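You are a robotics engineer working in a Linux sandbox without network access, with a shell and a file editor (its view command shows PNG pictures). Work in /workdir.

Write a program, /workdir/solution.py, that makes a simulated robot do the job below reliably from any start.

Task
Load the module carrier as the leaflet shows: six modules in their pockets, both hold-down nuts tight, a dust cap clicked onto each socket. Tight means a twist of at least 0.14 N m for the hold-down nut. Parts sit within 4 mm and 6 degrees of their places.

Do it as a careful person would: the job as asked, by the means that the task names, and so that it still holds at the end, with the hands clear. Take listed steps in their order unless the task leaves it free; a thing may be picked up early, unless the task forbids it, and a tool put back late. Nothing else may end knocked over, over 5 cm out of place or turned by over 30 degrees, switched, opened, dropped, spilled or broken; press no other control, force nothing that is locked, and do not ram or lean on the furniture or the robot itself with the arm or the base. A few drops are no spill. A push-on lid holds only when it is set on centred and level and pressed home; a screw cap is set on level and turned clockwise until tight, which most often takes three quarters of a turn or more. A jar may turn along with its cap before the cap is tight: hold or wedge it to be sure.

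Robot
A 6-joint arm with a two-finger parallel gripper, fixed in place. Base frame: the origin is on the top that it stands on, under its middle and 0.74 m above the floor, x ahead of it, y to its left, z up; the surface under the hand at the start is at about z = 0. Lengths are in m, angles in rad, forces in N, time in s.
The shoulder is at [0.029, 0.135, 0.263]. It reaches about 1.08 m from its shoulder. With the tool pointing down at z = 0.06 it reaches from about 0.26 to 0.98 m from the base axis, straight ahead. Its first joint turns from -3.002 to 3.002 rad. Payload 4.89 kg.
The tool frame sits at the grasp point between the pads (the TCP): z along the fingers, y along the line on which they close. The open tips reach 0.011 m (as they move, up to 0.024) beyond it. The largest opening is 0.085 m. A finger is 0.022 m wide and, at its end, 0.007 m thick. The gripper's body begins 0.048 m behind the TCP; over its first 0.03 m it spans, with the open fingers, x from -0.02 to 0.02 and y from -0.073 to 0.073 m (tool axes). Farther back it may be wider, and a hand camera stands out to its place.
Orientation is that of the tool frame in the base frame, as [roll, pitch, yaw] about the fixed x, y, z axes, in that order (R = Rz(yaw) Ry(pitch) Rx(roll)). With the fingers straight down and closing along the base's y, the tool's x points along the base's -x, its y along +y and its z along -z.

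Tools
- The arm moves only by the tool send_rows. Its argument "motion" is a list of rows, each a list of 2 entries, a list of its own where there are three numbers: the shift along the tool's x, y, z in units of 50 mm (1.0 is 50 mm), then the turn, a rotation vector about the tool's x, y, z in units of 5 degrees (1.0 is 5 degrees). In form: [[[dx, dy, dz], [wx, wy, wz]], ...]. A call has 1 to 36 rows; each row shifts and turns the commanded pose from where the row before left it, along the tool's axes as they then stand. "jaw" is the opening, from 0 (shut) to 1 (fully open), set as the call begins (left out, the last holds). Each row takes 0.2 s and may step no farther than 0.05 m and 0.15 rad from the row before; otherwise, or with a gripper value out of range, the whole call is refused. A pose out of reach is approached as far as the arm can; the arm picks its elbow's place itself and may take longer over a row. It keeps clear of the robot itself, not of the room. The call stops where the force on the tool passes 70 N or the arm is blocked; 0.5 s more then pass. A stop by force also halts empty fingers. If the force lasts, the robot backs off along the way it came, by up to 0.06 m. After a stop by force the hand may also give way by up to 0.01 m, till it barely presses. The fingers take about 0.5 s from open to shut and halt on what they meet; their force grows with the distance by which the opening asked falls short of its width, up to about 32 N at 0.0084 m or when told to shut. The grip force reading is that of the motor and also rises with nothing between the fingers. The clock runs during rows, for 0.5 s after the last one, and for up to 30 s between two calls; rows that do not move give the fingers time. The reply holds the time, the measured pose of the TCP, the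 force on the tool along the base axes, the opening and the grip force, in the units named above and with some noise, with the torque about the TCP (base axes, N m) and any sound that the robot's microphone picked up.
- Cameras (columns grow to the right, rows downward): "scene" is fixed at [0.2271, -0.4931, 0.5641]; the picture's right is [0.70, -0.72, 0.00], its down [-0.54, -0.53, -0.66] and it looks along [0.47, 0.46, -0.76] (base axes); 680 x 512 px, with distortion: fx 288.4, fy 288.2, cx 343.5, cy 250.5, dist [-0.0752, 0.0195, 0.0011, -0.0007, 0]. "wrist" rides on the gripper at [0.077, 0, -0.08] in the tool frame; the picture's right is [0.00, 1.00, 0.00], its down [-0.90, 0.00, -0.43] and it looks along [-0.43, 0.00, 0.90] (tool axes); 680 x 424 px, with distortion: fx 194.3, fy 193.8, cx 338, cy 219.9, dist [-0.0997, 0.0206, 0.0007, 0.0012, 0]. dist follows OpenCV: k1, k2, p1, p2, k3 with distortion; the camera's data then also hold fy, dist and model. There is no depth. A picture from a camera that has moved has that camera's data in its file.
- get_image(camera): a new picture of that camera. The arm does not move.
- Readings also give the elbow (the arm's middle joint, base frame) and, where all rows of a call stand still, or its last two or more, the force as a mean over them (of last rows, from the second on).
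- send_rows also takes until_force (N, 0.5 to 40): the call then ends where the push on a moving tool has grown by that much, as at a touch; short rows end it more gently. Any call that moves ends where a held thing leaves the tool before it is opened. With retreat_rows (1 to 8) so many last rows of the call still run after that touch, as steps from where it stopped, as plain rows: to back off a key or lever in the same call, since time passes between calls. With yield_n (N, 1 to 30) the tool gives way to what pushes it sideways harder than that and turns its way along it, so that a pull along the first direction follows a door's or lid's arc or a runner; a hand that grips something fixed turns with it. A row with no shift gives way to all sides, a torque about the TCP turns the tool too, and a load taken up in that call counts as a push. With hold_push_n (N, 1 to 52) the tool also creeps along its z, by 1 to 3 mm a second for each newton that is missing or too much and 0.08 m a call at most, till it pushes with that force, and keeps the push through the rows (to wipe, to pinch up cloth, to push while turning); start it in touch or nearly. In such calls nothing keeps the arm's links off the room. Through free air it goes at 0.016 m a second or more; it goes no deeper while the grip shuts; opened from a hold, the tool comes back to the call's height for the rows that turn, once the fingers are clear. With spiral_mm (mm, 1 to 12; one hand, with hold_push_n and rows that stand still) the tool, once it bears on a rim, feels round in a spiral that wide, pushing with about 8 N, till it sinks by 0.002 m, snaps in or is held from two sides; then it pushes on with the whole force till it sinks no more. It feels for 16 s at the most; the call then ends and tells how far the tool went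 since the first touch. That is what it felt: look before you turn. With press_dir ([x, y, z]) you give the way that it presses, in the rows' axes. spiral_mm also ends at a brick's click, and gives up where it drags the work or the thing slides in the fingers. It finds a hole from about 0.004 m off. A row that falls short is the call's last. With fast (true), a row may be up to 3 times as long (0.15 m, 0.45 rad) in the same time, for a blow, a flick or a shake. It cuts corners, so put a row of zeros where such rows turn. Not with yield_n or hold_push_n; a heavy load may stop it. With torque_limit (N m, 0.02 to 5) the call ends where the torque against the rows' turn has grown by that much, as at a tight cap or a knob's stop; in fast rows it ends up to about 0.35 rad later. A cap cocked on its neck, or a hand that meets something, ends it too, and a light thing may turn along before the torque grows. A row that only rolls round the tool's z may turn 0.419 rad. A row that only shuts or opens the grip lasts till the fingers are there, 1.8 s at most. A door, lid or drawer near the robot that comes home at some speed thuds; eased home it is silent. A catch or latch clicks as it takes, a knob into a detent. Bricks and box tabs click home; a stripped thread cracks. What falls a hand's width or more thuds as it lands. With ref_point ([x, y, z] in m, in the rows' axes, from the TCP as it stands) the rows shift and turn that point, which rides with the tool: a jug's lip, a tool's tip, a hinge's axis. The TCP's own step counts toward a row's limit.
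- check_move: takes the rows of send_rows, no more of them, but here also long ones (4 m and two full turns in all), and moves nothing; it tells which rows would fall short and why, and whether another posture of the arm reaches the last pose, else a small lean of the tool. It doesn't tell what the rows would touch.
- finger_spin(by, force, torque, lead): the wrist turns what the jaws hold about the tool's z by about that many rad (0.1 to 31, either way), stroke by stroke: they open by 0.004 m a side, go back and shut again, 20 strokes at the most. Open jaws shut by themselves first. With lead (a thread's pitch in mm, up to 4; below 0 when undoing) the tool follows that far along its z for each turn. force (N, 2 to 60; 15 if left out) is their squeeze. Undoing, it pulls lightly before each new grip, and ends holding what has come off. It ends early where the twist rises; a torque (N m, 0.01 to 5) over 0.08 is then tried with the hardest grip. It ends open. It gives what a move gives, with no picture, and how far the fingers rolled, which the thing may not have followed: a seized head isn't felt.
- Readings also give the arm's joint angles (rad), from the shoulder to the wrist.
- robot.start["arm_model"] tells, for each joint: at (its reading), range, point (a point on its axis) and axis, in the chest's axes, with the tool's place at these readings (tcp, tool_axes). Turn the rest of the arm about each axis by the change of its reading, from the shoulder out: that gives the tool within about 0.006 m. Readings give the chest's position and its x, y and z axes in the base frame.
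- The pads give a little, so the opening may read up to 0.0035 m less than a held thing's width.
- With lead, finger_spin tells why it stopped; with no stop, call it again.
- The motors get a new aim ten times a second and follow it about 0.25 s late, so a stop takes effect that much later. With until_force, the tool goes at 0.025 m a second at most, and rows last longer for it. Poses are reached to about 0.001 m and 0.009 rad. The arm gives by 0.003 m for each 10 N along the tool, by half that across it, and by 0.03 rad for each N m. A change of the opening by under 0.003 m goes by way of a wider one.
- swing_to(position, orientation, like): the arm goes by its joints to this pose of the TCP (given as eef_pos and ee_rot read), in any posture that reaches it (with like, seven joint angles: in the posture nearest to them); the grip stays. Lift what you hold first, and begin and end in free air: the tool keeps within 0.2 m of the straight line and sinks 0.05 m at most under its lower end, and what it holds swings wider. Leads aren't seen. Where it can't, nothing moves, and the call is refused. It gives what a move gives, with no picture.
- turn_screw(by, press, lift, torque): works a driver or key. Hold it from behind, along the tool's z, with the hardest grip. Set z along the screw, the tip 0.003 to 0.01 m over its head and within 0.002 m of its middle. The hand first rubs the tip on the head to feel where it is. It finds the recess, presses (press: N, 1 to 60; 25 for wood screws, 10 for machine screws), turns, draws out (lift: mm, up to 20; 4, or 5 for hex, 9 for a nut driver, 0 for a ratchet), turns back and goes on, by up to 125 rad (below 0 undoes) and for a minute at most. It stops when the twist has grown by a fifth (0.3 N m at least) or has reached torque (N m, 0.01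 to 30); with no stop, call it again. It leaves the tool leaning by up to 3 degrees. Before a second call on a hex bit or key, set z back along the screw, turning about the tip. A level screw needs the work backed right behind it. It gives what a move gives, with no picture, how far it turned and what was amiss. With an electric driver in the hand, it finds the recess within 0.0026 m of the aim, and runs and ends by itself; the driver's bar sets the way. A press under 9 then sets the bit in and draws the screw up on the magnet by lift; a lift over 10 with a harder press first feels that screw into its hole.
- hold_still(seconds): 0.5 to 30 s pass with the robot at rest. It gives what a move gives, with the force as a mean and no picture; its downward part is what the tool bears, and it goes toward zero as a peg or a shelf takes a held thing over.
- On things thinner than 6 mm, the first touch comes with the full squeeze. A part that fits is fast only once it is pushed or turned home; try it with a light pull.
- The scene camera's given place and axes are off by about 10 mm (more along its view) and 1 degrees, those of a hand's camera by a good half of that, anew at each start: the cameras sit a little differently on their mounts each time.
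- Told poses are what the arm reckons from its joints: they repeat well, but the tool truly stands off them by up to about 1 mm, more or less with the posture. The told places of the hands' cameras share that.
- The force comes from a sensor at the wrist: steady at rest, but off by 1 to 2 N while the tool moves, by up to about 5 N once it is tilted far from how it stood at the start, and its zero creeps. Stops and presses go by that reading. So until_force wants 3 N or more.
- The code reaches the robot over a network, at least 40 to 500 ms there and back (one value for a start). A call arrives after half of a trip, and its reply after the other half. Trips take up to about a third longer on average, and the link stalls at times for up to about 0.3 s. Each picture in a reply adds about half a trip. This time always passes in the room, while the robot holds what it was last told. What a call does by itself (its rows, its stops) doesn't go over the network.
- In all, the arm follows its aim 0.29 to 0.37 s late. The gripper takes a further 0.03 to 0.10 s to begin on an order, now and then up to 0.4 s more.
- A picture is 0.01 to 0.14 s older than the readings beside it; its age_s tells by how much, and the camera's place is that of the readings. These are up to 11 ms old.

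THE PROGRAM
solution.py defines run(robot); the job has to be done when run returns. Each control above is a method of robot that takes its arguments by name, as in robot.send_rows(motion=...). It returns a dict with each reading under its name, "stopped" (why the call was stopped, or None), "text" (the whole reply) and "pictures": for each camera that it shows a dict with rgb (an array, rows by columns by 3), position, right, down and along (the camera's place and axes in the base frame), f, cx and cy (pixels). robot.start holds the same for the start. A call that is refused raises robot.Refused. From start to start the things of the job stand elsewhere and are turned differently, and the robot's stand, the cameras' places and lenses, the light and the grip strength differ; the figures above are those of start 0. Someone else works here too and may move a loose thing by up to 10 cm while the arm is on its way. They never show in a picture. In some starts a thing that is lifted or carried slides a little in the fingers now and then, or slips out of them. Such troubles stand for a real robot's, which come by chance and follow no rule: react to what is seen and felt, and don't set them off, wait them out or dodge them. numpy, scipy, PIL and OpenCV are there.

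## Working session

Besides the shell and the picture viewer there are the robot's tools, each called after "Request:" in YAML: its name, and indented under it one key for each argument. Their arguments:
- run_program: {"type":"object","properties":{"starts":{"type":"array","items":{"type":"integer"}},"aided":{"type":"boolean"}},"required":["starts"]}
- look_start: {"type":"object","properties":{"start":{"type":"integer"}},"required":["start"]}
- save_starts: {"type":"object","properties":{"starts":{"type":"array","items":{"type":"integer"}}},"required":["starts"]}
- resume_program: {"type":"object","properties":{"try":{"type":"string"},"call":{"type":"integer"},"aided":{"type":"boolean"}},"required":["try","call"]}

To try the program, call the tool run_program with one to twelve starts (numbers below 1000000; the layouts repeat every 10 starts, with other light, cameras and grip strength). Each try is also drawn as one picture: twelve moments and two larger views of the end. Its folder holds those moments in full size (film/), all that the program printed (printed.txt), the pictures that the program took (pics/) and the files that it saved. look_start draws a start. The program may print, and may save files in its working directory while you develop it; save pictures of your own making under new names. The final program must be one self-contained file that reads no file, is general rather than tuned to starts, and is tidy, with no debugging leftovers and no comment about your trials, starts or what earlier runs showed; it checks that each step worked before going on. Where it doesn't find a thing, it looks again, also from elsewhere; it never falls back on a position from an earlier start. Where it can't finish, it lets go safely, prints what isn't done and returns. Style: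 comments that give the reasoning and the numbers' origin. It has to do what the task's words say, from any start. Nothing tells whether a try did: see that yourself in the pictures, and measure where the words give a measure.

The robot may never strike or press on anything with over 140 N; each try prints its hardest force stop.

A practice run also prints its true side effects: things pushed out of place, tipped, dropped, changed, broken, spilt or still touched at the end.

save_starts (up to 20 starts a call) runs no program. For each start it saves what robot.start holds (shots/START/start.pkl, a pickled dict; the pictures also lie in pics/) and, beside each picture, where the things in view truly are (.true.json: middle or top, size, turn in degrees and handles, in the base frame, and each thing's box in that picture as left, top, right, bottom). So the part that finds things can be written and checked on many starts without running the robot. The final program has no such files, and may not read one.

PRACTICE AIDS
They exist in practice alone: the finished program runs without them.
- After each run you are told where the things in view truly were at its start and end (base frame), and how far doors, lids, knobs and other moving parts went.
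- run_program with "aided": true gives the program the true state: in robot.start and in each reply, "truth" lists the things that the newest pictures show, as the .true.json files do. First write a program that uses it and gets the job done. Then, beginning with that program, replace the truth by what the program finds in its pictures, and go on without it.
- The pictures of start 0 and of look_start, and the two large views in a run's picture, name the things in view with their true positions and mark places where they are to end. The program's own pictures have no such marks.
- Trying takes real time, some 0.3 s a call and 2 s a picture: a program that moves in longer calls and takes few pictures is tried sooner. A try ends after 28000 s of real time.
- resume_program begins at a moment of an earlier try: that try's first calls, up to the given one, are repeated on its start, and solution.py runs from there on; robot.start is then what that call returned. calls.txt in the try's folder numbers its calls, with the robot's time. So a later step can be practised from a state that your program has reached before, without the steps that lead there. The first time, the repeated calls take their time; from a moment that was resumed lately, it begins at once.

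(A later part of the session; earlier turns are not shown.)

```bash
cd /workdir && cat src/p6_scene.py src/p7_plan.py
```

```text
# ----------------------------------------------------------- what is where

FOUND = 0.42  # the share of edges that has to agree; chance alone gives up to a third


class Part:
    """A part at a pose; a fallen one does not lie flat and face up on the table."""

    def __init__(self, model, pose, fallen=False):
        self.model, self.pose, self.fallen = model, pose, fallen
        self.middle = apply(pose, 11 * MM * EZ)


class Place:
    """Where a part belongs. seat is its pose there in the carrier's frame, or
    for a cap in that of the module under it; mouth is how far above the seat
    the part first meets the rim."""

    def __init__(self, name, model, seat, mouth, under=None):
        self.name, self.model, self.seat, self.mouth, self.under = name, model, seat, mouth, under
        self.filled = self.fastened = self.done = False
        self.troubles = 0

    def pose(self, carrier):
        return (self.under.pose(carrier) if self.under else carrier) @ self.seat


def round_about(pose, length):
    """A pose and its neighbours on the table, as guesses for a fit."""
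    return [shift(x * length, y * length, 0) @ pose for x, y in
            ((0, 0), (1, 0), (-1, 0), (0, 1), (0, -1), (1, 1), (-1, -1), (1, -1), (-1, 1))]


def tumbled(model, guess):
    """The ways in which a part that fell may lie about a level guess."""
    if model is MODULE:
        return [guess @ turn(tilt * 10 * DEG) for tilt in (0 * EX, EX, -EX, EY, -EY)]
    poses = []
    for rest in RESTS[model]:
        headings = 1 if rest % 180 == 0 else 2 if model is CAP else 12
        for yaw in np.arange(headings) * 2 * np.pi / headings:
            pose = guess @ turn(EZ * yaw) @ turn(EX * rest * DEG) @ shift(0, 0, -9 * MM)
            poses.append(shift(0, 0, guess[2, 3] - model.lowest(pose)) @ pose)
    return poses


def in_line(view, a, b):
    """How far part b's middle is from the line of sight through that of a."""
    return np.linalg.norm(np.cross(unit(a.middle - view.eye), b.middle - view.eye))


class Scene:
    """Finds the things of the job and keeps track of them."""

    def __init__(self, arm):
        self.arm = arm
        self.mount_error = np.zeros(6)
        self.carrier = None
        self.leaflet = []
        # Until the leaflet is found it could stand anywhere, 0.265 m high.
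        self.tall = [Solid((-2000, -2000, 0), (2000, 2000, 265))]
        self.places, self.loose = [], []
        self.table = []  # spots that are known to be on the table
        self.dropped = set()  # kinds of part of which one may lie fallen
        self.differences = []  # between the tool's reading and its pose by the hand pictures

    def loaded(self, but=None):
        return [Part(place.model, place.pose(self.carrier))
                for place in self.places if place.filled and place is not but]

    def screens(self, but=None):
        return self.leaflet + [solid for part in self.loaded(but)
                               for solid in placed(part.model.solids, part.pose)]

    def low(self, near=None, but=None):
        """Solids of the carrier, the leaflet's foot and the parts; loose ones with 2 mm to spare."""
        if self.carrier is None:
            return []
        solids = placed(CARRIER.solids, self.carrier) + placed(self.leaflet[:1], np.eye(4), 4)
        for parts, grow in ((self.loaded(), 0), (self.loose, 2)):
            solids += [solid for part in parts if part is not but
                       for solid in placed(part.model.solids, part.pose, grow)]
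        return [s for s in solids if near is None or s.distance(near[:3, 3]) < 0.2]

    def picture(self):
        """A hand picture. The next move starts from the very pose that it was taken
        from; the readings show where the tool is from the camera's told place."""
        arm = self.arm
        view = View(arm.call("get_image", camera="wrist")["pictures"]["wrist"], arm.opening, self.mount_error)
        self.differences.append(offset(view.tool, arm.tool)[:3])
        arm.tool = view.tool @ shift(*np.median(self.differences, 0))
        return view

    def overview(self):
        return View(self.arm.call("get_image", camera="scene")["pictures"]["scene"])

    def look_at(self, spot, distance, roll=None):
        """A picture of a spot (x, y) from a clear pose, with the wrist rolled about so."""
        roll = stance(self.arm.tool)[5] if roll is None else roll
        balls, aim = hand_balls(FULL_OPENING), np.r_[spot, 0.01]
        options = []
        for lean, heading, back in itertools.product((0, 20, 40, 55, -20), range(0, 360, 20), (0, 0.1)):
            pose = (flat(*spot, heading * DEG, 0.01) @ DOWN @ turn(EY * lean * DEG)
                    @ shift(0, 0, -distance - back))
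            blocked = hidden(STAND + self.leaflet, apply(pose, MOUNT[:3, 3]), aim)
            options.append((abs(lean) / 15 + abs(stance(pose)[5] - roll) + 50 * back + 20 * blocked, pose))
        for pose, in cheapest(options):
            if fits([pose], balls, self.tall, [LOW_THINGS]) and self.arm.reaches(pose, balls):
                self.arm.travel(pose, self.tall, self.low(), opening=FULL_OPENING)
                return self.picture()
        raise Trouble("no clear pose to look from")

    # Getting the bearings

    def find_carrier(self):
        """The first, rough find. Gives the pictures that were used."""
        arm = self.arm
        arm.rise(max(0, 0.31 - arm.tool[2, 3]), 0.025)
        home = stance(arm.tool)
        for sweep, roll in ((0, 0), (0.4, 1.5), (-0.4, -1.5), (0, 2.8)):
            if roll:
                arm.travel(Postures([np.r_[home[0] + sweep, home[1:5], roll]]).tools[0], self.tall, [])
            views = [self.overview(), self.picture()]
            guess, _ = find_large(views, carrier_looks(), (0.15, 0), 0.85)
            try:
                views.append(self.look_at(guess[:2, 3], 0.3))
            except Trouble:
                continue
            guess, _ = find_near(views[-1:], carrier_looks(), guess)
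            pose, score = best_fit(views[-1], CARRIER, round_about(guess, 6 * MM), FREE)
            if score > FOUND:
                self.carrier = level(pose)
                return views
        raise Trouble("the carrier was not found")

    def find_leaflet(self, views):
        """The leaflet stands near the carrier; look round until two searches agree."""
        roll, before = stance(self.arm.tool)[5], None
        for turns in (1, 0.5, 1.5, 0.25):
            views.append(self.look_at(self.carrier[:2, 3], 0.3, wrap(roll + turns * np.pi)))
            pose, score = find_large(views, LEAFLET_LOOKS, self.carrier[:2, 3], 0.55)
            if score > 0.55 or (score > 0.3 and before is not None and apart(before, pose) < 0.04):
                return pose
            before = pose
        raise Trouble("the leaflet was not found")

    def stand_leaflet(self, pose):
        self.leaflet = placed(LEAFLET_SOLIDS, pose)
        # Its foot counts as a low thing: the fingers may have to feel for a part beside it.
        self.tall = self.leaflet[1:] + [WALL.at(pose)]

    def calibrate(self):
        """Four views of the carrier, a quarter turn apart, show how the camera really sits.
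        They are taken over its two ends in turn: from one spot, a turned camera
        could not be told from a turned carrier."""
        for _ in range(3):
            views = [self.look_at(apply(self.carrier, EX * x)[:2], 0.16, roll)
                     for x, roll in ((0.06, -2.3), (-0.06, -0.8), (0.06, 0.8), (-0.06, 2.3))]
            steps = [offset(self.carrier, find_near([view], carrier_looks(), self.carrier)[0])
                     for view in views]
            self.mount_error, carrier = calibrate(views, self.carrier @ nudge(np.mean(steps, 0)),
                                                  self.leaflet)
            checks = [fit(view, CARRIER, carrier, RESTING, self.leaflet) for view in views]
            if (all(score > 0.6 and apart(pose, carrier) < 1.5 * MM for pose, score in checks)
                    and np.linalg.norm(self.mount_error[3:]) < 2.5 * DEG):
                self.carrier = carrier
                return views
            # Most likely the carrier was moved between the pictures.
            self.mount_error = np.zeros(6)
            self.carrier, _ = find_large(views[-1:], carrier_looks(), self.carrier[:2, 3], 0.15)
        raise Trouble("the hand camera could not be calibrated")

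    def get_bearings(self):
        views = self.find_carrier()
        leaflet = self.find_leaflet(views)
        self.stand_leaflet(leaflet)
        views = views[2:] + self.calibrate()
        for view in views:
            view.correct(self.mount_error)
        closer, score = find_near(views, LEAFLET_LOOKS, leaflet)
        self.stand_leaflet(closer if score > 0.35 else leaflet)

        # The leaflet fills the far row first, or the left one as seen by its reader.
        if np.cos(yaw_of(self.carrier) - yaw_of(leaflet) - 45 * DEG) < 0:
            self.carrier = self.carrier @ turn(EZ * np.pi)
        pockets = [Place(f"module {k + 1}", MODULE, pose, CARRIER_TOP - POCKET_FLOOR)
                   for k, pose in enumerate(POCKETS)]
        studs = [Place(f"nut {k + 1}", NUT, stud @ shift(0, 0, NUT_START), STUD_TOP - CARRIER_TOP - NUT_START)
                 for k, stud in enumerate(STUDS)]
        sockets = [Place(f"cap {k + 1}", CAP, CAP_SEAT, 8 * MM, pocket) for k, pocket in enumerate(pockets)]
        self.places = pockets + studs + sockets
        self.table = list(apply(self.carrier, CARRIER.hull)[:, :2])
        for view in views[-4:]:
            self.notice(view, self.carrier[:2, 3], 0.45)

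    # Loose parts

    def on_carrier(self, part):
        return CARRIER.solids[0].at(self.carrier).distance(np.r_[part.middle[:2], 0.01]) < 0

    def measure(self, view, model, guess):
        """(score, part) for a part that lies flat on the table near the guess."""
        pose, score = best_fit(view, model, round_about(guess, 4 * MM)[:5], screens=self.leaflet)
        part = Part(model, shift(*pose[:2, 3], 0) if model is NUT else level(pose))
        return 0 if self.on_carrier(part) else score, part

    def propped(self, view, part):
        """Whether there is something beside or under a part that it could lie on."""
        others = [other for other in self.loose
                  if other.model is not part.model or in_line(view, part, other) > part.model.radius]
        solids = placed(CARRIER.solids, self.carrier) + self.leaflet + [
            solid for other in others for solid in placed(other.model.solids, other.pose)]
        return any(solid.distance(np.r_[part.middle[:2], 0.01]) < part.model.radius for solid in solids)

    def measure_fallen(self, view, model, guesses):
        """The same for a part that lies on its side or back, or, where something can
        prop it, any way. With more freedom any fit is better, so the score is marked down."""
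        propped = self.propped(view, Part(model, guesses[0]))
        if not propped and (model is MODULE or model.lowest(guesses[0]) > 5 * MM):
            return 0, None
        spread = FREE if model is MODULE else PROPPED if propped else FALLEN
        found = sorted((fit(view, model, guess, spread, self.leaflet) for guess in guesses),
                       key=lambda result: -result[1])
        if propped:
            found += [fit(view, model, pose, FREE, self.leaflet, 3 * MM) for pose, _ in found[:2]]
        score, pose = max(((score - 0.1 if model.lowest(pose) > -6 * MM else 0, pose)
                           for pose, score in found), key=lambda result: result[0])
        if tilt_of(pose) < 4 * DEG and pose[2, 3] < 4 * MM:
            return self.measure(view, model, level(pose))
        return score, Part(model, pose, fallen=True)

    def detect_fallen(self, view, model, centre, half, screens, rivals):
        """(score, part) for what may be fallen parts. rivals are those found flat: from
        afar a fallen fit can mimic them, so only a poor one close by is challenged."""
        options = []
        for rise in (0, 20 * MM):
            for guess in candidates(view, model, centre, half, rise, screens):
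                distance = np.linalg.norm(guess[:3, 3] - view.eye)
                scores = [score for score, part in rivals
                          if in_line(view, Part(model, guess), part) < 0.4 * model.radius]
                challenged = scores and max(scores) < 0.8 and distance < 0.24
                if challenged or (not scores and self.lacking(model) and distance < 0.45):
                    options.append(self.measure_fallen(view, model, tumbled(model, guess)))
        return options

    def detect(self, view, model, centre, half):
        """The loose parts of one kind that a picture shows within half of centre."""
        loaded = [part for part in self.loaded() if part.model is model]
        screens = self.leaflet + [solid for part in loaded for solid in placed(model.solids, part.pose)]
        known = [part for part in self.loose
                 if part.model is model and np.abs(part.middle[:2] - centre).max() < half]
        guesses = [part.pose for part in known if not part.fallen]
        options = [self.measure(view, model, guess)
                   for guess in guesses + candidates(view, model, centre, half, 0, screens)]
        if model in self.dropped:
            rivals = [option for option in options if option[0] > FOUND] + [(0, part) for part in known]
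            options += self.detect_fallen(view, model, centre, half, screens, rivals)
            options += [self.measure_fallen(view, model, [part.pose]) for part in known if part.fallen]
        found = []
        for score, part in sorted(options, key=lambda option: -option[0]):
            if (score > FOUND and all(in_line(view, part, other) > 8 * MM for other in loaded)
                    and all(in_line(view, part, other) > 0.4 * model.radius for other in found)):
                found.append(part)
        return found

    def plain(self, view, spots):
        """Which spots (x, y) the view shows near and steeply enough to find a part there."""
        points = np.c_[np.reshape(spots, (-1, 2)), np.full(np.size(spots) // 2, 0.01)]
        corners = points[:, None] + np.c_[grid((0, 0), 0.035, 0.035), np.zeros(9)]
        distance = np.linalg.norm(points - view.eye, axis=1)
        return view.shows(corners, self.leaflet).all(1) & (distance < min(0.5, 1.7 * view.eye[2]))

    def notice(self, view, centre, half):
        """Bring the list of loose parts up to date with a hand picture."""
        fresh = [part for model in (MODULE, NUT, CAP)
                 for part in self.detect(view, model, centre, half + 0.05)
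                 if np.linalg.norm(part.middle - view.eye) < 0.6]
        self.table += [part.middle[:2] for part in fresh]

        def outdated(old):
            spot = old.middle[:2]
            renewed = any(new.model is old.model and apart(old.pose, new.pose) < old.model.radius
                          for new in fresh)
            return renewed or (np.abs(spot - centre).max() < half and self.plain(view, spot)[0])

        self.loose = fresh + [old for old in self.loose if not outdated(old)]
        # There are no spare parts, so the weakest fallen ones beyond the need are illusions.
        for part in self.loose[::-1]:
            if part.fallen and self.surplus(part.model) > 0:
                self.loose.remove(part)

    def surplus(self, model):
        """How many more such parts are known than are still needed."""
        return (sum(part.model is model for part in self.loose)
                - sum(place.model is model and not place.filled for place in self.places))

    def lacking(self, model):
        return self.surplus(model) < 0

    def survey(self, models):
        """Look where the scene camera hints at parts, then at the rest of the
        table round the carrier, until all such parts are known."""
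        if not any(map(self.lacking, models)):
            return
        middle = self.carrier[:2, 3]
        overview = self.overview()
        hints = [part.middle[:2] for model in models for part in self.detect(overview, model, middle, 0.75)
                 if all(apart(part.pose, other.pose) > 0.04 for other in self.loose)]
        cells = sorted(grid(middle, 0.66, 0.06), key=lambda cell: np.linalg.norm(cell - middle))
        cells = [cell for cell in cells if np.linalg.norm(cell - middle) < 0.66 and all(
            solid.distance(np.r_[cell, 0.05]) > 0.02 for solid in STAND + self.tall)]
        spots = np.array(hints + cells)
        while any(map(self.lacking, models)) and len(spots):
            # The hand stays within 0.45 m of the carrier, well off the side walls.
            aim = middle + (spots[0] - middle) * min(1, 0.45 / (np.linalg.norm(spots[0] - middle) + MM))
            spots = spots[1:]
            try:
                view = self.look_at(aim, 0.22)
            except Trouble:
                continue
            self.notice(view, aim, 0.4)
            spots = spots[~self.plain(view, spots)]

    # The carrier and what is on it

    def track_carrier(self, view, screens=()):
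        """The carrier is loose, so it is measured anew for each part, and
        searched for within the 10 cm by which someone may have moved it."""
        pose, score = best_fit(view, CARRIER, round_about(self.carrier, 6 * MM), RESTING,
                               self.screens() + list(screens))
        if score < 0.65:
            screens = self.leaflet + list(screens)
            looks = carrier_looks(sum(part.model is MODULE for part in self.loaded()))
            guess, _ = find_large([view], looks, self.carrier[:2, 3], 0.12,
                                  yaw_of(self.carrier) + np.arange(-6, 7) * 7.5 * DEG, screens)
            pose, score = best_fit(view, CARRIER, round_about(guess, 6 * MM), RESTING, screens)
        if score < 0.55:
            raise Trouble("the carrier does not show")
        self.carrier = pose

    def seated(self, view, place, screens=()):
        """The pose of the part in its place, or None if it does not show there
        within the task's 4 mm and 6 degrees. A nut may be anywhere on its thread."""
        seat = place.pose(self.carrier)
        model, spread, guesses = place.model, LYING, round_about(seat, 2 * MM)[:5]
        if model is MODULE:
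            model, spread = SEATED, RESTING
        if model is NUT:
            spread, guesses = THREADED, [shift(0, 0, z * MM) @ seat for z in (0, -4, 4, -8)]
        pose, score = best_fit(view, model, guesses, spread, self.screens(but=place) + list(screens), 3 * MM)
        miss = offset(seat, pose) * (1, 1, 0.4 if model is NUT else 1, 1, 1, 1)
        # A hand with a cap hides much of a module; a bare socket can pass for 0.4 of a cap.
        shows = score > (FOUND if model is SEATED else 0.5)
        if shows and np.linalg.norm(miss[:3]) < 4 * MM and np.linalg.norm(miss[3:]) < 6 * DEG:
            return pose
        return None

    def aim(self, view, place, screens=()):
        """The pose of a place, measured in this picture."""
        self.track_carrier(view, screens)
        if place.under:
            pose = self.seated(view, place.under, screens)
            if pose is None:
                raise Trouble(f"{place.under.name} does not show in its pocket")
            place.under.seat = inv(self.carrier) @ pose
        pose = place.pose(self.carrier)
        return level(pose, pose[2, 3])


# ------------------------------------------------ choosing a part and a grip

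CARRY_HEIGHT = 0.066  # just clear of the loaded carrier, so that a slip is a short fall

# What to do next with a part that the hand grips at the pose tool. "put": into its
# place, turned by goal; "park", "drag" and "tip": let go with the hand at goal.
Plan = collections.namedtuple("Plan", "action part grip tool goal")


def awkward(spots):
    """How far spots (x, y) are from the middle of the arm's reach."""
    return np.abs(np.linalg.norm(spots - SHOULDER[:2], axis=-1) - 0.58)


class Planner:
    def __init__(self, arm, scene):
        self.arm, self.scene = arm, scene
        self.tried = collections.Counter()  # how often each grip was used for the present place

    def clear(self, poses, grip, low):
        """Whether the open hand fits at the poses; the first is the one that it works at."""
        balls = hand_balls(grip.opening)
        return fits(poses, balls, self.scene.tall, low + [TABLE]) and self.arm.reaches(poses[0], balls)

    def can_take(self, part, grip, tool, but=None):
        poses = [tool @ shift(0, 0, -back) for back in (0, 0.015, 0.04, 0.07)]
        own = placed(part.model.solids, part.pose, -2 if part.fallen else 0)
        return self.clear(poses, grip, self.scene.low(part.pose, but or part) + own)

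    def can_put(self, tool, grip, bottom, but=None):
        poses = [shift(0, 0, rise) @ tool for rise in (0, 0.015, CARRY_HEIGHT - bottom)]
        return self.clear(poses + [tool @ APPROACH], grip, self.scene.low(tool, but))

    def bias(self, grip, pose):
        """A grip that did not get the step done gives way to others, and the one
        that the hand already stands over is kept unless another is clearly better."""
        return 2 * self.tried[grip] - 1.5 * self.arm.near(pose @ grip.tool @ APPROACH, 0.02, 0.2)

    def endings(self, place):
        """(cost, grip, turn) for the ways to put a part in its place, best first.
        The camera sees most when it stands over the carrier."""
        seat, found = place.pose(self.scene.carrier), []
        for grip in GRIPS[place.model]:
            if abs(grip.lean) < UPRIGHT:
                tools = [(seat @ same @ grip.tool, same) for same in SAME[place.model]]
                options = [(grip.cost + 20 * apart(tool @ MOUNT, self.scene.carrier)
                            + 0.1 * abs(stance(tool)[5]), grip, same) for tool, same in tools]
                found += sorted(options, key=lambda option: option[0])[:4]
        return sorted(found, key=lambda option: option[0])

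    def free_poses(self, part):
        """Level poses at clear spots of the table within easy reach, the nearest first."""
        scene = self.scene
        outline = cv2.convexHull(np.float32(scene.table))
        spots = grid(scene.carrier[:2, 3], 0.6, 0.02)
        spots = spots[awkward(spots) < 0.24]
        for solid in scene.low(but=part) + scene.tall + STAND:
            spots = spots[solid.distance(np.c_[spots, np.full(len(spots), 0.01)]) > part.model.radius + 0.02]
        spots = [spot for spot in spots if cv2.pointPolygonTest(outline, tuple(spot), True) > -0.01]
        spots.sort(key=lambda spot: np.linalg.norm(spot - part.middle[:2]))
        picked = []
        for spot in spots:
            if len(picked) < 10 and all(np.linalg.norm(spot - other) > 0.05 for other in picked):
                picked.append(spot)
        return [flat(*spot, yaw_of(part.pose) + k * 30 * DEG)
                for spot in picked for k in (0, 1, -1, 2, -2, 3, -3, 4, -4, 5, -5, 6)]

    def parking(self, part, grip, next_grips):
        """A pose on the table at which the part can go from this grip to one of the next."""
        for goal in self.free_poses(part):
            if self.can_put(goal @ grip.tool, grip, 0, part) and any(
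                    self.can_take(Part(part.model, goal), other, goal @ other.tool, part)
                    for other in next_grips):
                return goal
        return None

    def proper(self, parts, place):
        """A part goes straight to its place if one grip suits both ends, and
        else by way of the table."""
        seat = place.pose(self.scene.carrier)
        endings = self.endings(place)

        @functools.cache
        def can_end(k):
            _, grip, same = endings[k]
            itself = parts[0] if len(parts) == 1 else None  # a fallen part may lie in its own place
            return self.can_put(seat @ same @ grip.tool, grip, seat[2, 3], itself)

        can_take = functools.cache(lambda part, grip: self.can_take(part, grip, part.pose @ grip.tool))
        options = []
        for part in parts:
            costs = {grip: apart(part.pose, seat) + self.bias(grip, part.pose) for grip in GRIPS[part.model]}
            options += [(costs[grip] + cost, part, grip, k) for k, (cost, grip, _) in enumerate(endings)]
            options += [(costs[grip] + endings[0][0] + 8 + grip.cost, part, grip, None) for grip in costs]
        for part, grip, k in cheapest(options):
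            if k is not None:
                if can_end(k) and can_take(part, grip):
                    return Plan("put", part, grip, part.pose @ grip.tool, endings[k][2])
            elif can_take(part, grip):
                good = itertools.islice(filter(can_end, range(len(endings))), 4)
                goal = self.parking(part, grip, [endings[k][1] for k in good])
                if goal is not None:
                    return Plan("park", part, grip, part.pose @ grip.tool, goal @ grip.tool)
        return None

    def dragging(self, part):
        """Slide a part over the table toward the middle of the arm's reach."""
        scene = self.scene
        others = scene.low(part.pose, part)
        points = apply(part.pose, part.model.hull)

        def room(step):
            return min(solid.distance(points + step).min() for solid in others + scene.tall + STAND)

        steps = [flat(0, 0, k * 15 * DEG)[:3, 0] * length for length in (0.07, 0.035) for k in range(24)]
        steps = [step for step in steps
                 if awkward(part.middle[:2] + step[:2]) < awkward(part.middle[:2]) - 0.015
                 and min(room(step * share) for share in (0.25, 0.5, 0.75, 1)) > min(room(0), 2 * MM) - MM]
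        steps.sort(key=lambda step: awkward(part.middle[:2] + step[:2]))
        options = [(grip.cost + self.bias(grip, part.pose), grip) for grip in DRAGS[part.model]]
        for grip, in cheapest(options):
            tool = part.pose @ grip.tool
            if steps and self.can_take(part, grip, tool):
                for step in steps:
                    goal = shift(*step) @ tool
                    if self.clear([goal, shift(*step / 2) @ tool, goal @ APPROACH], grip, others):
                        return Plan("drag", part, grip, tool, goal)
        return None

    def tipping(self, part):
        """Take a fallen cap or nut to a free spot, and tip it toward upright by up
        to a quarter turn, as much as the hand can; it then drops onto its base."""
        model, tilt = part.model, tilt_of(part.pose)
        # Among the components the fingers can come down only to the carrier's top.
        floor = max(model.lowest(part.pose), CARRIER_TOP if self.scene.on_carrier(part) else 0)
        base = flat(*part.middle[:2], yaw_of(part.pose), floor)
        # Where there is no room for a grip that can tip it, it is first just moved.
        choices = [(0, grip) for grip in GRIPS[model] + DRAGS[model]]
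        if tilt > 45 * DEG:
            width = 2 * model.solids[0].half[0] / MM + 4
            choices += itertools.product((90, 75, 60), grips((0, 0), 1.5, [(90, width, 0), (-90, width, 0)]))
        options = []
        for tip, grip in choices:
            hand = turn(-EX * tip * DEG) @ grip.tool
            balls = hand_balls(grip.opening, apply(inv(base @ grip.tool) @ part.pose, model.hull))
            lowest = (apply(hand, balls[:, :3])[:, 2] - balls[:, 3]).min()
            hand = shift(0, 0, 4 * MM - lowest) @ hand
            if hand[2, 2] < -0.45:
                # The lower the hand lets go, the less the part tumbles.
                cost = hand[2, 3] / (4 * MM) - tip / 3 + grip.cost / 2 + self.bias(grip, base)
                options.append((cost, grip, hand))
        spots = self.free_poses(part)
        for grip, hand in cheapest(options):
            if self.can_take(part, grip, base @ grip.tool):
                for spot in spots:
                    if self.can_put(spot @ hand, grip, 0.02, part):
                        return Plan("tip", part, grip, base @ grip.tool, spot @ hand)
        return None

    def plan(self, place):
        """The next thing to do for a place. Fallen parts go first: they may be in the way."""
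        parts = [part for part in self.scene.loose if part.model is place.model]
        if not parts:
            raise Trouble(f"no {place.model.name} was found")
        fallen = [part for part in parts if part.fallen]
        lying = [part for part in parts if not part.fallen]
        attempts = itertools.chain(
            (self.proper([part], place) if part.model is MODULE else self.tipping(part) for part in fallen),
            (self.proper(group, place) for group in [lying]), map(self.dragging, lying))
        for plan in attempts:
            if plan:
                return plan
        raise Trouble(f"no {place.model.name} can be gripped")
```

```bash
cd /workdir && ls runs | tail -30 && ls runs/020_start66 && sed -n 185,215p runs/020_start66/calls.txt | cut -c1-220; cat dev/dbg.py; cat dev/mk.sh; cat dev/inject.py
```

```text
012_start47
012_start48
012_start49
013_start46
014_start46
015_start46
016_start46
019_start50
019_start51
019_start52
019_start53
019_start54
019_start55
019_start56
019_start57
019_start58
019_start59
020_start60
020_start61
020_start62
020_start63
020_start64
020_start65
020_start66
020_start67
020_start68
020_start69
021_start66
022_start66
023_start66
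calls.txt
film
film.png
log.txt
pics
printed.txt
solution.py
185 533.0 s get_image
186 535.2 s send_rows
187 540.5 s send_rows
188 540.5 s get_image
189 542.4 s send_rows
190 542.5 s get_image
191 543.9 s send_rows
192 545.7 s send_rows
193 546.9 s send_rows
194 549.0 s send_rows
195 549.1 s get_image
196 555.6 s send_rows
197 555.6 s get_image
198 557.3 s send_rows
199 560.3 s send_rows
200 626.2 s finger_spin
201 689.6 s finger_spin
202 719.6 s finger_spin
203 721.8 s send_rows
204 721.8 s get_image
205 723.9 s send_rows
206 725.0 s send_rows
207 725.0 s get_image
208 727.2 s send_rows
209 727.2 s get_image
210 728.9 s send_rows
211 731.8 s send_rows
212 744.9 s finger_spin
213 747.1 s send_rows
214 747.1 s get_image
215 750.3 s send_rows


# ---- development tracing (not part of the final program)
import time, traceback
np.set_printoptions(precision=1, suppress=True, linewidth=250)
class Spy:
    def __init__(s, r): s.r = r; s.start = r.start; s.Refused = r.Refused; s.truth = []; s.n = 0; s.clock = 0; s.pic = 0
    def __getattr__(s, k):
        f = getattr(s.r, k)
        def g(**kw):
            r = f(**kw); s.n += 1; s.last = r
            if 'truth' in r and k == 'get_image': s.truth = r['truth']
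            if k == 'get_image': s.pic += 1
            s.clock = r.get('clock', s.clock)
            if k == 'finger_spin' or 'spiral_mm' in kw or 'hold_push_n' in kw: log('   ', k, ' | '.join(l for l in r['text'].split('\n') if not l.startswith(('chest', 'elbow', 'joint', 'clock', 'ee_rot'))))
            elif r.get('stopped') or r.get('heard'): log('   stop', str(r.get('stopped'))[:60], r.get('heard', ''), r.get('ft_force'))
            return r
        return g
LOG = open('log.txt', 'w')
def log(*a): print('%3d %4.0f p%d' % (SPY.n, SPY.clock, SPY.pic), *a, file=LOG, flush=True)
def P(p): return '(%.4f %.4f %.4f y%.1f t%.1f)' % (*p[:3, 3], yaw_of(p) / DEG, tilt_of(p) / DEG)
def O(o): return str(np.r_[o[:3] * 1e3, o[3:] / DEG])
MID = {'module': 0.015, 'cap': 0.0107, 'nut': 0.0113, 'carrier': 0.02}
def truth(model, pose):
    key = {'module': 'control', 'cap': 'cap', 'nut': 'nut', 'carrier': 'carrier'}[model.name]
    c = apply(pose, EZ * MID[model.name]); T = [a for a in SPY.truth if key in a['name']]
    if not T: return ''
    a = min(T, key=lambda a: np.linalg.norm(c - a['centre'])); per = {'module': 360, 'nut': 1e-3}.get(model.name, 180)
    return 'err %s yaw %.1f truetilt %s' % ((c - a['centre']) * 1e3, (yaw_of(pose) / DEG - a['yaw'] + per / 2) % per - per / 2, a['tilt'])
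def trace(cls, name, after):
    if not hasattr(cls, name): return
    f = getattr(cls, name)
    def g(self, *a, **k):
        t = time.process_time()
        try: r = f(self, *a, **k)
        except Trouble as e:
            if not getattr(e, 'seen', 0): log('!!', name, e); e.seen = 1
            raise
        m = after(self, r, *a, **k); t = time.process_time() - t
        if m is not None: log(name, m, '[%.1fs]' % t if t > 1.5 else '')
        return r
    setattr(cls, name, g)
def G(g): return 'w%.0f lean%.0f h%.0f' % (g.width * 1e3, g.lean / DEG, np.arctan2(-g.tool[0, 1], g.tool[1, 1]) / DEG)
SC = []
_bf = best_fit
def best_fit(*a, **k):
    r = _bf(*a, **k); SC.append(r); return r
trace(Scene, 'find_carrier', lambda s, r: P(s.carrier) + ' %.2f' % SC[-1][1])
trace(Scene, 'find_leaflet', lambda s, r, v: P(r @ shift(0, .0965, 0)) + ' views %d' % len(v))
trace(Scene, 'stand_leaflet', lambda s, r, p: P(p @ shift(0, .0965, 0)))
trace(Scene, 'calibrate', lambda s, r: '%s %s %s' % (s.mount_error * 1e3, P(s.carrier), truth(CARRIER, s.carrier)))
def L(p): return p.model.name[0] + ('F' if p.fallen else '') + '(%.3f %.3f)' % tuple(p.pose[:2, 3])
trace(Scene, 'notice', lambda s, r, *a: ''.join(sorted(p.model.name[0] for p in s.loose)) + ' '.join([''] + ['FALLEN ' + P(p.pose) + truth(p.model, p.pose) for p in s.loose if p.fallen]))
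trace(Scene, 'survey', lambda s, r, *a: ' '.join(map(L, s.loose)))
trace(Scene, 'track_carrier', lambda s, r, *a: P(s.carrier) + ' %.2f' % SC[-1][1])
trace(Planner, 'plan', lambda s, r, *a: '%s %s %s %s %s %s' % (r.action, r.part.model.name, P(r.part.pose), G(r.grip), 'goal ' + P(r.goal) if r.action != 'put' else '', truth(r.part.model, r.part.pose)))
trace(Job, 'take', lambda s, r, p: 'held-nominal %s %.2f op %.4f' % (O(offset(inv(p.grip.tool), s.held.pose)), SC[-1][1], s.arm.opening))
trace(Job, 'check_hold', lambda s, r, v: '%s held-nominal %s %s' % (['%.2f' % q[1] for q in SC[-2:]], O(offset(inv(s.held.grip.tool), s.held.pose)), truth(s.held.model, s.arm.tool @ s.held.pose)))
trace(Job, 'lower', lambda s, r, g, m: 'short %.1f xy %s' % (s.short_of(g) * 1e3, O(offset(g, s.arm.tool @ s.held.pose))))
trace(Scene, 'seated', lambda s, r, v, pl, *a: '%s %s %s %.2f %s' % (pl.name, r is not None, O(offset(pl.pose(s.carrier), SC[-1][0])), SC[-1][1], truth(pl.model, SC[-1][0])))
trace(Job, 'step', lambda s, r, pl: '======== %s fastened %s' % (pl.name, pl.fastened))
def TR(): return ' '.join('%s(%.3f %.3f %.3f y%s t%s)' % (a['name'][:6], *a['centre'], a['yaw'], a['tilt']) for a in SPY.truth if a['tilt'] > 3 and a['name'] != 'leaflet')
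for _n in ('recover', 'rearrange', 'set_down', 'tighten', 'take_off', 'review', 'press', 'set_aside', 'find_dropped', 'put', 'approach', 'withdraw'): trace(Job, _n, lambda s, r, *a, n=_n: None if n in ('put', 'approach') else TR())
_follow = Arm.follow
def follow(s, poses, opening=None):
    try: return _follow(s, poses, opening)
    except Trouble: log('   miss', O(offset(poses[-1], s.tool)), 'goal', P(poses[-1]), np.round(stance(poses[-1]), 2).tolist(), 'rows', len(poses), SPY.last['text'].replace('\n', ' | ')[:600]); raise
Arm.follow = follow
trace(Arm, 'travel', lambda s, r, *a, **k: None)
_run = run
def run(robot):
    global SPY
    SPY = Spy(robot)
    try: _run(SPY)
    except Exception: log(traceback.format_exc()); print(traceback.format_exc()[-600:])
    log('end')
#!/bin/bash
# mk.sh [dbg [extra]]
cd /workdir/src; cat p[0-9]*.py > /workdir/dev/sol.py; cp /workdir/dev/sol.py /workdir/solution.py
if [ -n "$1" ]; then cat /workdir/dev/dbg.py >> /workdir/solution.py; fi
if [ -n "$2" ]; then cat /workdir/dev/$2 >> /workdir/solution.py; fi
python3 -m pyflakes /workdir/dev/sol.py 2>/dev/null; python3 -c "import ast;ast.parse(open('/workdir/solution.py').read())"


# ---- development only: lets go of parts on the way, to exercise the recovery
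INJ = dict(left=None, rng=None, job=None, p=0.35)
_lift = Job.lift
def lift(s):
    if INJ['rng'] is None: INJ['rng'] = np.random.default_rng(int(SPY.start['pictures']['wrist']['rgb'].astype(np.int64).sum()))
    INJ['job'] = s
    INJ['left'] = int(INJ['rng'].integers(2, 34)) if INJ['rng'].random() < INJ['p'] else None
    return _lift(s)
Job.lift = lift
_follow2 = Arm.follow
def follow2(s, poses, opening=None):
    job, k = INJ['job'], INJ['left']
    if job is None or job.held is None or k is None or not job.holding():
        if job is not None and job.held is None: INJ['left'] = None
        return _follow2(s, poses, opening)
    if k >= len(poses):
        INJ['left'] -= len(poses)
        return _follow2(s, poses, opening)
    INJ['left'] = None
    poses = list(poses)
    r = s.send(s.rows(poses[:k + 1]))
    log('INJECT', job.held.model.name, P(s.tool @ job.held.pose))
    rest = poses[k + 1:k + 4] or poses[-1:]
    s.send(s.rows(rest), s.opening + 0.016)
    s.jaws(0)
    s.trail = poses[:k + 4]
    raise Trouble('injected drop')
Arm.follow = follow2
_pic = Scene.picture
def picture(s):
    v = _pic(s)
    if len(s.differences) % 25 == 0: log('differences', np.round(np.median(s.differences, 0) * 1e3, 2).tolist(), np.round(np.std(s.differences, 0) * 1e3, 2).tolist())
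    return v
Scene.picture = picture
```

```bash
cd /workdir && cat dev/mock.py; cat dev/t26.py
```

```text
"""Kinematic mock: true vision replaced by truth. python mock.py seed..."""
import sys, time, traceback
from lay import *
import sol
class Refused(Exception): pass
class Thing:
    def __init__(s,m,p): s.model=m; s.pose=p; s.place=None; s.z=0
class Fake:
    Refused=Refused
    def __init__(s,k,seed,pmove=0,pdrop=0,verbose=0):
        s.L=layout(k); s.rng=np.random.default_rng(seed); s.things=[Thing(m,p) for m,p in s.L['parts']]
        s.carrier=s.L['carrier']; s.tool=shift(.3885,.2126,.2538)@turn(EZ*np.pi)@DOWN; s.op=.085; s.held=None; s.n=0; s.clock=0; s.pmove=pmove; s.pdrop=pdrop
        s.events=[]; s.start=s.reply(); s.npic=0
    def reply(s,**k): return dict(dict(eef_pos=s.tool[:3,3].tolist(),ee_rot=Rotation.from_matrix(s.tool[:3,:3]).as_euler('xyz').tolist(),opening=s.op,stopped=None,text='',clock=s.clock),**k)
    def get_image(s,camera):
        s.npic+=1; s.clock+=.5
        p=s.tool@MOUNT if camera=='wrist' else frame(np.array([(.7,-.72,0),(-.54,-.53,-.66),(.47,.46,-.76)]).T,(.2271,-.4931,.5641))
        w=camera=='wrist'
        return dict(pictures={camera:dict(rgb=np.full((424 if w else 512,680,3),100,np.uint8),position=p[:3,3],right=p[:3,0],down=p[:3,1],along=p[:3,2],f=194 if w else 288,cx=340,cy=220 if w else 250)})
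    def check_move(s,motion): return {}
    def support(s,t,pose):
        c=inv(s.carrier)@pose
        for half in (np.eye(4),turn(EZ*np.pi)):
            if t.model is MODULE and any(apart(half@c,p)<.003 for p in POCKETS): return POCKET_FLOOR
            if t.model is NUT and any(apart(c,p)<.003 for p in STUDS): return CARRIER_TOP+NUT_START
        if t.model is CAP and any(o.model is MODULE and apart(o.pose@CAP_SEAT,pose)<.003 for o in s.things): return .028
        return 0
    def send_rows(s,motion,jaw=None,until_force=None,**k):
        assert 1<=len(motion)<=36
        s.clock+=.7; heard=None
        if jaw is not None:
            assert 0<=jaw<=1
            shut=jaw==0 or (len(motion)==1 and jaw*.085<s.op-.015); s.asked=jaw*.085
            if shut and not s.held:
                s.op=jaw*.085
                tip=apply(s.tool,EZ*.02)
                for t in s.things:
                    if min(x.distance(tip) for x in placed(t.model.solids,t.pose))<.011 :
                        G=[g for g in GRIPS[t.model]+DRAGS[t.model]]
                        if t.model is NUT: s.op=.027
                        else:
                            g=min(G,key=lambda g:min(np.linalg.norm(offset(t.pose@q@g.tool,s.tool)*(1,1,1,.05,.05,.05)) for q in SAME[t.model])); s.op=g.width
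                        s.held=t; s.rel=inv(s.tool)@t.pose
            elif not shut:
                s.op=jaw*.085
                if s.held:
                    t=s.held; s.held=None; z=s.support(t,t.pose); t.pose=level(t.pose,z)
        for r in motion:
            d=np.r_[np.array(r[0])*.05,np.array(r[1])*5*DEG]
            if np.linalg.norm(d[:3])>.05 or np.linalg.norm(d[3:])>.15: raise Refused('step')
            s.tool=s.tool@nudge(d); s.clock+=.2
            j=Postures([stance(s.tool)])
            if np.abs(j.tools[0]-s.tool).max()>1e-4 or j.joints[0,2]<1e-3: s.events.append('UNREACH')
            hb=hand_balls(s.op); c=apply(s.tool,hb[:,:3])
            for t in s.things:
                if t is not s.held and np.linalg.norm(t.pose[:3,3]-s.tool[:3,3])<.2 and min((x.distance(c)-hb[:,3]).min() for x in placed(t.model.solids,t.pose))<-.002: s.events.append('HIT %s %d'%(t.model.name,s.clock))
            if s.held:
                t=s.held; t.pose=s.tool@s.rel; z=s.support(t,t.pose); low=t.model.lowest(t.pose)-t.model.lowest(np.eye(4))
                if low<z-1e-4:
                    if not until_force: s.events.append('RAM %s %.4f'%(t.model.name,low-z))
                    s.tool=shift(0,0,z-low)@s.tool; t.pose=s.tool@s.rel
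                    return s.reply(stopped='force',heard='snap' if t.model is CAP and z>0 else None)
                if low>.03 and s.rng.random()<s.pdrop:
                    s.held=None; s.op=s.asked; p=s.free(t,t.pose,.05); t.pose=p; s.events.append('drop '+t.model.name); return s.reply(stopped='left')
        if not s.held and len(motion)>6 and s.rng.random()<s.pmove:
            loose=[t for t in s.things if t.pose[2,3]<.001]
            if loose:
                t=min(loose,key=lambda t:apart(t.pose,s.tool))
                if s.tool[2,3]>.06: t.pose=s.free(t,t.pose,.1); s.events.append('move '+t.model.name)
        return s.reply()
    def free(s,t,pose,r):
        for i in range(3000):
            p=flat(*(pose[:2,3]+s.rng.uniform(-1,1,2)*r*(.7+i/500)),yaw_of(pose)+s.rng.uniform(-.3,.3)); P=apply(p,t.model.hull)
            S=placed(CARRIER.solids,s.carrier)+placed(LEAFLET_SOLIDS,s.L['leaflet'])+[WALL.at(s.L['leaflet'])]+STAND+[x for o in s.things if o is not t for x in placed(o.model.solids,o.pose)]
            if min(x.distance(P).min() for x in S)>.006: return p
    def finger_spin(s,**k):
        s.clock+=160
        t=min(s.things,key=lambda t:apart(t.pose,s.tool)); assert t.model is NUT
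        if k['by']<0:
            s.tool=shift(0,0,.012)@s.tool; t.pose=shift(0,0,.012)@t.pose; s.held=t; s.rel=inv(s.tool)@t.pose; s.op=.027; s.events.append('undo'); return s.reply(stopped='it has come off its thread and is still held')
        if s.rng.random()<POP:
            m=[o for o in s.things if o.model is MODULE][s.rng.integers(6)]; m.pose=s.free(m,m.pose,.1); s.events.append('POP')
        t.pose=level(t.pose,CARRIER_TOP+.0007); s.op=.038
        return s.reply(stopped='the twist rose')
R=None; import os; POP=float(os.environ.get('POP',0))
def vis(view,p,screens=()): return view.shows(apply(p,EZ*.02)[None],screens).all()
def fit(view,model,guess,spread=LYING,screens=(),doubt=0):
    if model is CARRIER: C=[R.carrier,R.carrier@turn(EZ*np.pi)]
    else: C=[t.pose@q for t in R.things if t.model.name==model.name for q in SAME[t.model]]
    if model is NUT: C=[frame(guess[:3,:3],c[:3,3]) for c in C]
    c=min(C,key=lambda c:np.linalg.norm(offset(guess,c)*(1,1,1,.05,.05,.05)))
    ok=np.linalg.norm(offset(guess,c)*(1,1,1,.05,.05,.05))<.01 and view.shows(apply(c,model.hull)).mean()>.3
    return (c,.9) if ok else (guess,.1)
def candidates(view,model,centre,half,rise,screens):
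    return [level(t.pose,rise) for t in R.things if t.model is model and np.abs(t.pose[:2,3]-centre).max()<half and vis(view,t.pose,screens) and np.linalg.norm(t.pose[:3,3]-view.eye)<(.5 if view.rgb.shape[0]==424 else 1.1)]
def find(views,looks,*a,**k): return (R.L['leaflet'] if looks is LEAFLET_LOOKS else (R.carrier if not a or np.shape(a[0])!=(4,4) or np.cos(yaw_of(a[0])-yaw_of(R.carrier))>0 else R.carrier@turn(EZ*np.pi))),.8
sol.fit=fit; sol.candidates=candidates; sol.find_large=find; sol.find_near=find; sol.calibrate=lambda v,c,s:(np.zeros(6),c)
_plan=Planner.plan
def plan(self,place):
    t=time.time(); r=_plan(self,place); t=time.time()-t
    if t>3: R.events.append('slow%.0f'%t)
    return r
Planner.plan=plan
for n in ('take','rearrange'):
    def w(n=n,f=getattr(Job,n)):
        def g(self,p):
            if p.action!='put' or p.grip.lean: R.events.append('%s:%s%d'%(p.action,p.part.model.name[0],round(p.grip.lean/DEG)))
            return f(self,p)
        setattr(Job,n,g)
    w()
def go(k,seed=0,**kw):
    global R
    R=Fake(k,seed,**kw); t=time.time()
    try: run(R)
    except Exception: traceback.print_exc()
    print('##',k,seed,len(R.things),'clock %.0f pics %d cpu %.0f'%(R.clock,R.npic,time.time()-t),' '.join(dict.fromkeys(R.events)),flush=True)
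if __name__=='__main__':
    pm,pd=float(sys.argv[1]),float(sys.argv[2])
    for a in sys.argv[3:]: go(int(a)%10,int(a),pmove=pm,pdrop=pd)
from mock import *
import mock,sys
class Stop(BaseException): pass
ims=[]
_p=Planner.plan
def plan(self,place):
    try: return _p(self,place)
    except Trouble:
        R=mock.R
        for t in R.things:
            if t.pose[2,3]<.001: print(t.model.name,t.pose[:2,3],yaw_of(t.pose)/DEG, 'r',np.linalg.norm(t.pose[:2,3]-SHOULDER[:2]), 'rel leaflet',O(offset(R.L['leaflet'],t.pose)))
        L=dict(R.L,parts=[(t.model,t.pose) for t in R.things]); ims.append(top(L,400))
        raise Stop
Planner.plan=plan
for seed in map(int,sys.argv[1:]):
    try: go(seed%10,seed,pmove=.03,pdrop=.004)
    except Stop: pass
G(ims,3,'/workdir/pics/a.png')
```

```bash
cd /workdir && grep -n -E "finger_spin|!!|=====" runs/020_start66/log.txt | cut -c1-520 | head -40; ls runs/021_start66 runs/022_start66 runs/023_start66; cat runs/021_start66/printed.txt | head -30 | cut -c1-300; cat runs/023_start66/printed.txt | head -20| cut -c1-300
```

```text
24: 34   94 p15 step ======== module 1 fastened False [1.6s]
37: 50  120 p20 step ======== module 2 fastened False [2.0s]
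50: 66  150 p25 step ======== module 3 fastened False [2.6s]
63: 82  186 p30 step ======== module 4 fastened False [6.7s]
84:112  244 p37 step ======== module 5 fastened False [6.3s]
97:130  290 p41 !! travel a move ended early (stopped in row 12: the held thing left the tool; the commanded pose is now the measured one)
113:150  324 p47 step ======== module 6 fastened False [2.6s]
135:173  427 p54     finger_spin eef_pos: [0.7121, 0.2499, 0.057] | ft_force: [-0.1, 1.1, 0.2] | mean force: [-0.22, 1.09, 0.23] | wrist_torque: [-0.14, -0.04, 0.01] | opening: 0.0381 | finger_force: 0.2 | fingers rolled: 18.85 | strokes: 7
136:174  491 p54     finger_spin eef_pos: [0.7109, 0.2492, 0.0549] | ft_force: [-0.1, 1.1, 0.1] | mean force: [0.0, 1.06, 0.17] | wrist_torque: [-0.14, -0.04, -0.01] | opening: 0.0381 | finger_force: 0.0 | fingers rolled: 15.882 | strokes: 6
137:175  517 p54     finger_spin eef_pos: [0.7111, 0.2502, 0.0545] | ft_force: [0.2, 1.1, 0.1] | mean force: [-0.15, 0.79, 0.1] | wrist_torque: [-0.15, 0.02, -0.01] | opening: 0.0381 | finger_force: 0.1 | fingers rolled: 2.286 | strokes: 3 | stopped: the twist at the wrist rose to the torque asked for
141:177  519 p55 step ======== nut 1 fastened False [3.0s]
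155:200  626 p61     finger_spin eef_pos: [0.639, 0.1823, 0.0556] | ft_force: [0.5, 0.6, 0.1] | mean force: [0.38, 0.51, 0.31] | wrist_torque: [-0.09, 0.07, -0.03] | opening: 0.0408 | finger_force: 0.0 | fingers rolled: 19.024 | strokes: 7
156:201  690 p61     finger_spin eef_pos: [0.6384, 0.1823, 0.0521] | ft_force: [-0.3, 0.8, 0.5] | mean force: [-0.39, 1.11, 0.38] | wrist_torque: [-0.1, -0.07, -0.02] | opening: 0.0403 | finger_force: 0.1 | fingers rolled: 15.708 | strokes: 6
157:202  720 p61     finger_spin eef_pos: [0.6404, 0.1838, 0.0544] | ft_force: [-6.1, -0.4, 2.4] | mean force: [-0.55, 1.56, 2.33] | wrist_torque: [-0.01, -0.15, -0.02] | opening: 0.0248 | finger_force: 36.9 | stops so far: 1, the hardest at 70 N | stopped: the force on the tool passed its limit at 70 N (the readings are from after the stop); the commanded pose is now the measured one | fingers rolled: 3.159 | strokes: 3
158:204  722 p62 !! track_carrier the carrier does not show
164:212  745 p64     finger_spin eef_pos: [0.6282, 0.1748, 0.0542] | ft_force: [-0.5, 0.7, 0.0] | mean force: [-0.67, 0.91, 0.17] | wrist_torque: [-0.07, -0.12, -0.01] | opening: 0.04 | finger_force: 0.1 | stops so far: 1, the hardest at 70 N | fingers rolled: 0.192 | strokes: 2 | stopped: the twist at the wrist rose to the torque asked for
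168:214  747 p65 step ======== nut 2 fastened False 
185:231  774 p70 step ======== cap 1 fastened True [2.3s]
202:248  801 p75 step ======== cap 2 fastened True [2.3s]
210:257  817 p78 !! put module 3 does not show in its pocket
224:275  847 p82 !! put module 3 does not show in its pocket
238:293  878 p86 !! put module 3 does not show in its pocket
252:311  917 p90 !! put module 3 does not show in its pocket
266:329  948 p94 !! put module 3 does not show in its pocket
280:347  980 p98 !! put module 3 does not show in its pocket
292:365 1010 p102 !! track_carrier the carrier does not show
303:378 1039 p104 !! take the fingers met something on their way down
runs/021_start66:
calls.txt
film
film.png
pics
printed.txt
solution.py

runs/022_start66:
calls.txt
film
film.png
pics
printed.txt
solution.py

runs/023_start66:
calls.txt
film
film.png
pics
printed.txt
solution.py
start  [0.6387, 0.1825, 0.0523] [3.14, -0.001, 0.611] [-0.3, 0.8, 0.5] 0.0403 None None
    [('module c', [0.676, 0.217, 0.02], 0), ('tested c', [0.64, 0.09, 0.037], 17)]
spin  [0.6405, 0.1835, 0.0542] [3.14, 0.031, -2.709] [-6.1, -0.4, 2.4] 0.0248 the force on the tool passed its limit at 70 N (the readings are from after the stop); the commanded pose is now the measured one None
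    [('module c', [0.682, 0.22, 0.02], 0), ('tested c', [0.65, 0.098, 0.041], 27)]
pic  None None None None None None
    [('module c', [0.682, 0.22, 0.02], 0), ('tested c', [0.65, 0.098, 0.041], 27)]
open  [0.6405, 0.1835, 0.0542] [3.14, 0.028, -2.709] [0.1, 1.4, 0.0] 0.0432 None None
    [('module c', [0.682, 0.22, 0.02], 0), ('tested c', [0.65, 0.098, 0.041], 27)]
up  [0.6405, 0.1829, 0.1296] [3.14, 0.029, -2.709] [0.1, 1.1, 0.3] 0.0432 None None
    [('module c', [0.682, 0.22, 0.02], 0), ('tested c', [0.65, 0.098, 0.041], 27)]
pic  None None None None None None
    [('module c', [0.682, 0.22, 0.02], 0), ('tested c', [0.65, 0.098, 0.041], 27)]
start 516.8 [0.7113, 0.2504, 0.0546] [0.2, 1.1, 0.1] 0.0381 0.0 2.286 the twist at the wrist rose to the torque asked for None [([0.673, 0.215, 0.02], -137.0), ([0.711, 0.25, 0.034], -66.0)]
spin 586.2 [0.7111, 0.2502, 0.0572] [0.0, 1.1, 0.4] 0.0381 0.0 -16.93 None None [([0.673, 0.215, 0.02], -136.0), ([0.71, 0.25, 0.037], -176.0)]
spin 649.3 [0.711, 0.2499, 0.0595] [-0.2, 1.4, -0.1] 0.0381 0.1 -12.566 None None [([0.673, 0.215, 0.02], -136.0), ([0.71, 0.25, 0.039], -176.0)]
spin 695.3 [0.7102, 0.25, 0.0666] [-0.1, 1.3, -0.2] 0.0248 36.6 -9.425 it has come off its thread and is still held None [([0.673, 0.215, 0.02], -136.0), ([0.71, 0.25, 0.045], 4.0)]
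1, 0.571]
chest position: [0.0002, -0.0, 0.2631]
chest axes: [[1.0, 0.0, 0.0], [0.0, 1.0, 0.0], [0.0, 0.0, 1.0]]
fingers rolled: -9.425
strokes: 4
stopped: it has come off its thread and is still held
up 697.1 [0.7102, 0.2498, 0.0859] [-0.3, 1.2, -0.3] 0.0248 36.4 None None None [([0.673, 0.215, 0.02], -136.0), ([0.71, 0.25, 0.065], 4.0)]
```

```bash
cd /workdir && sed -i 's/pdrop=.004/pdrop=.002/' dev/t26.py && cd dev && POP=0.3 timeout 500 python3 t26.py 10 2>&1 | tail -20
```

```text
cap 3: a move ended early (left)
cap 5: a move ended early (left)
cap [ 0.83 -0.03] 136.79124341801807 r 0.7682314147239786 rel leaflet [ 202.26   35.35    0.     -0.     -0.   -178.21]
```

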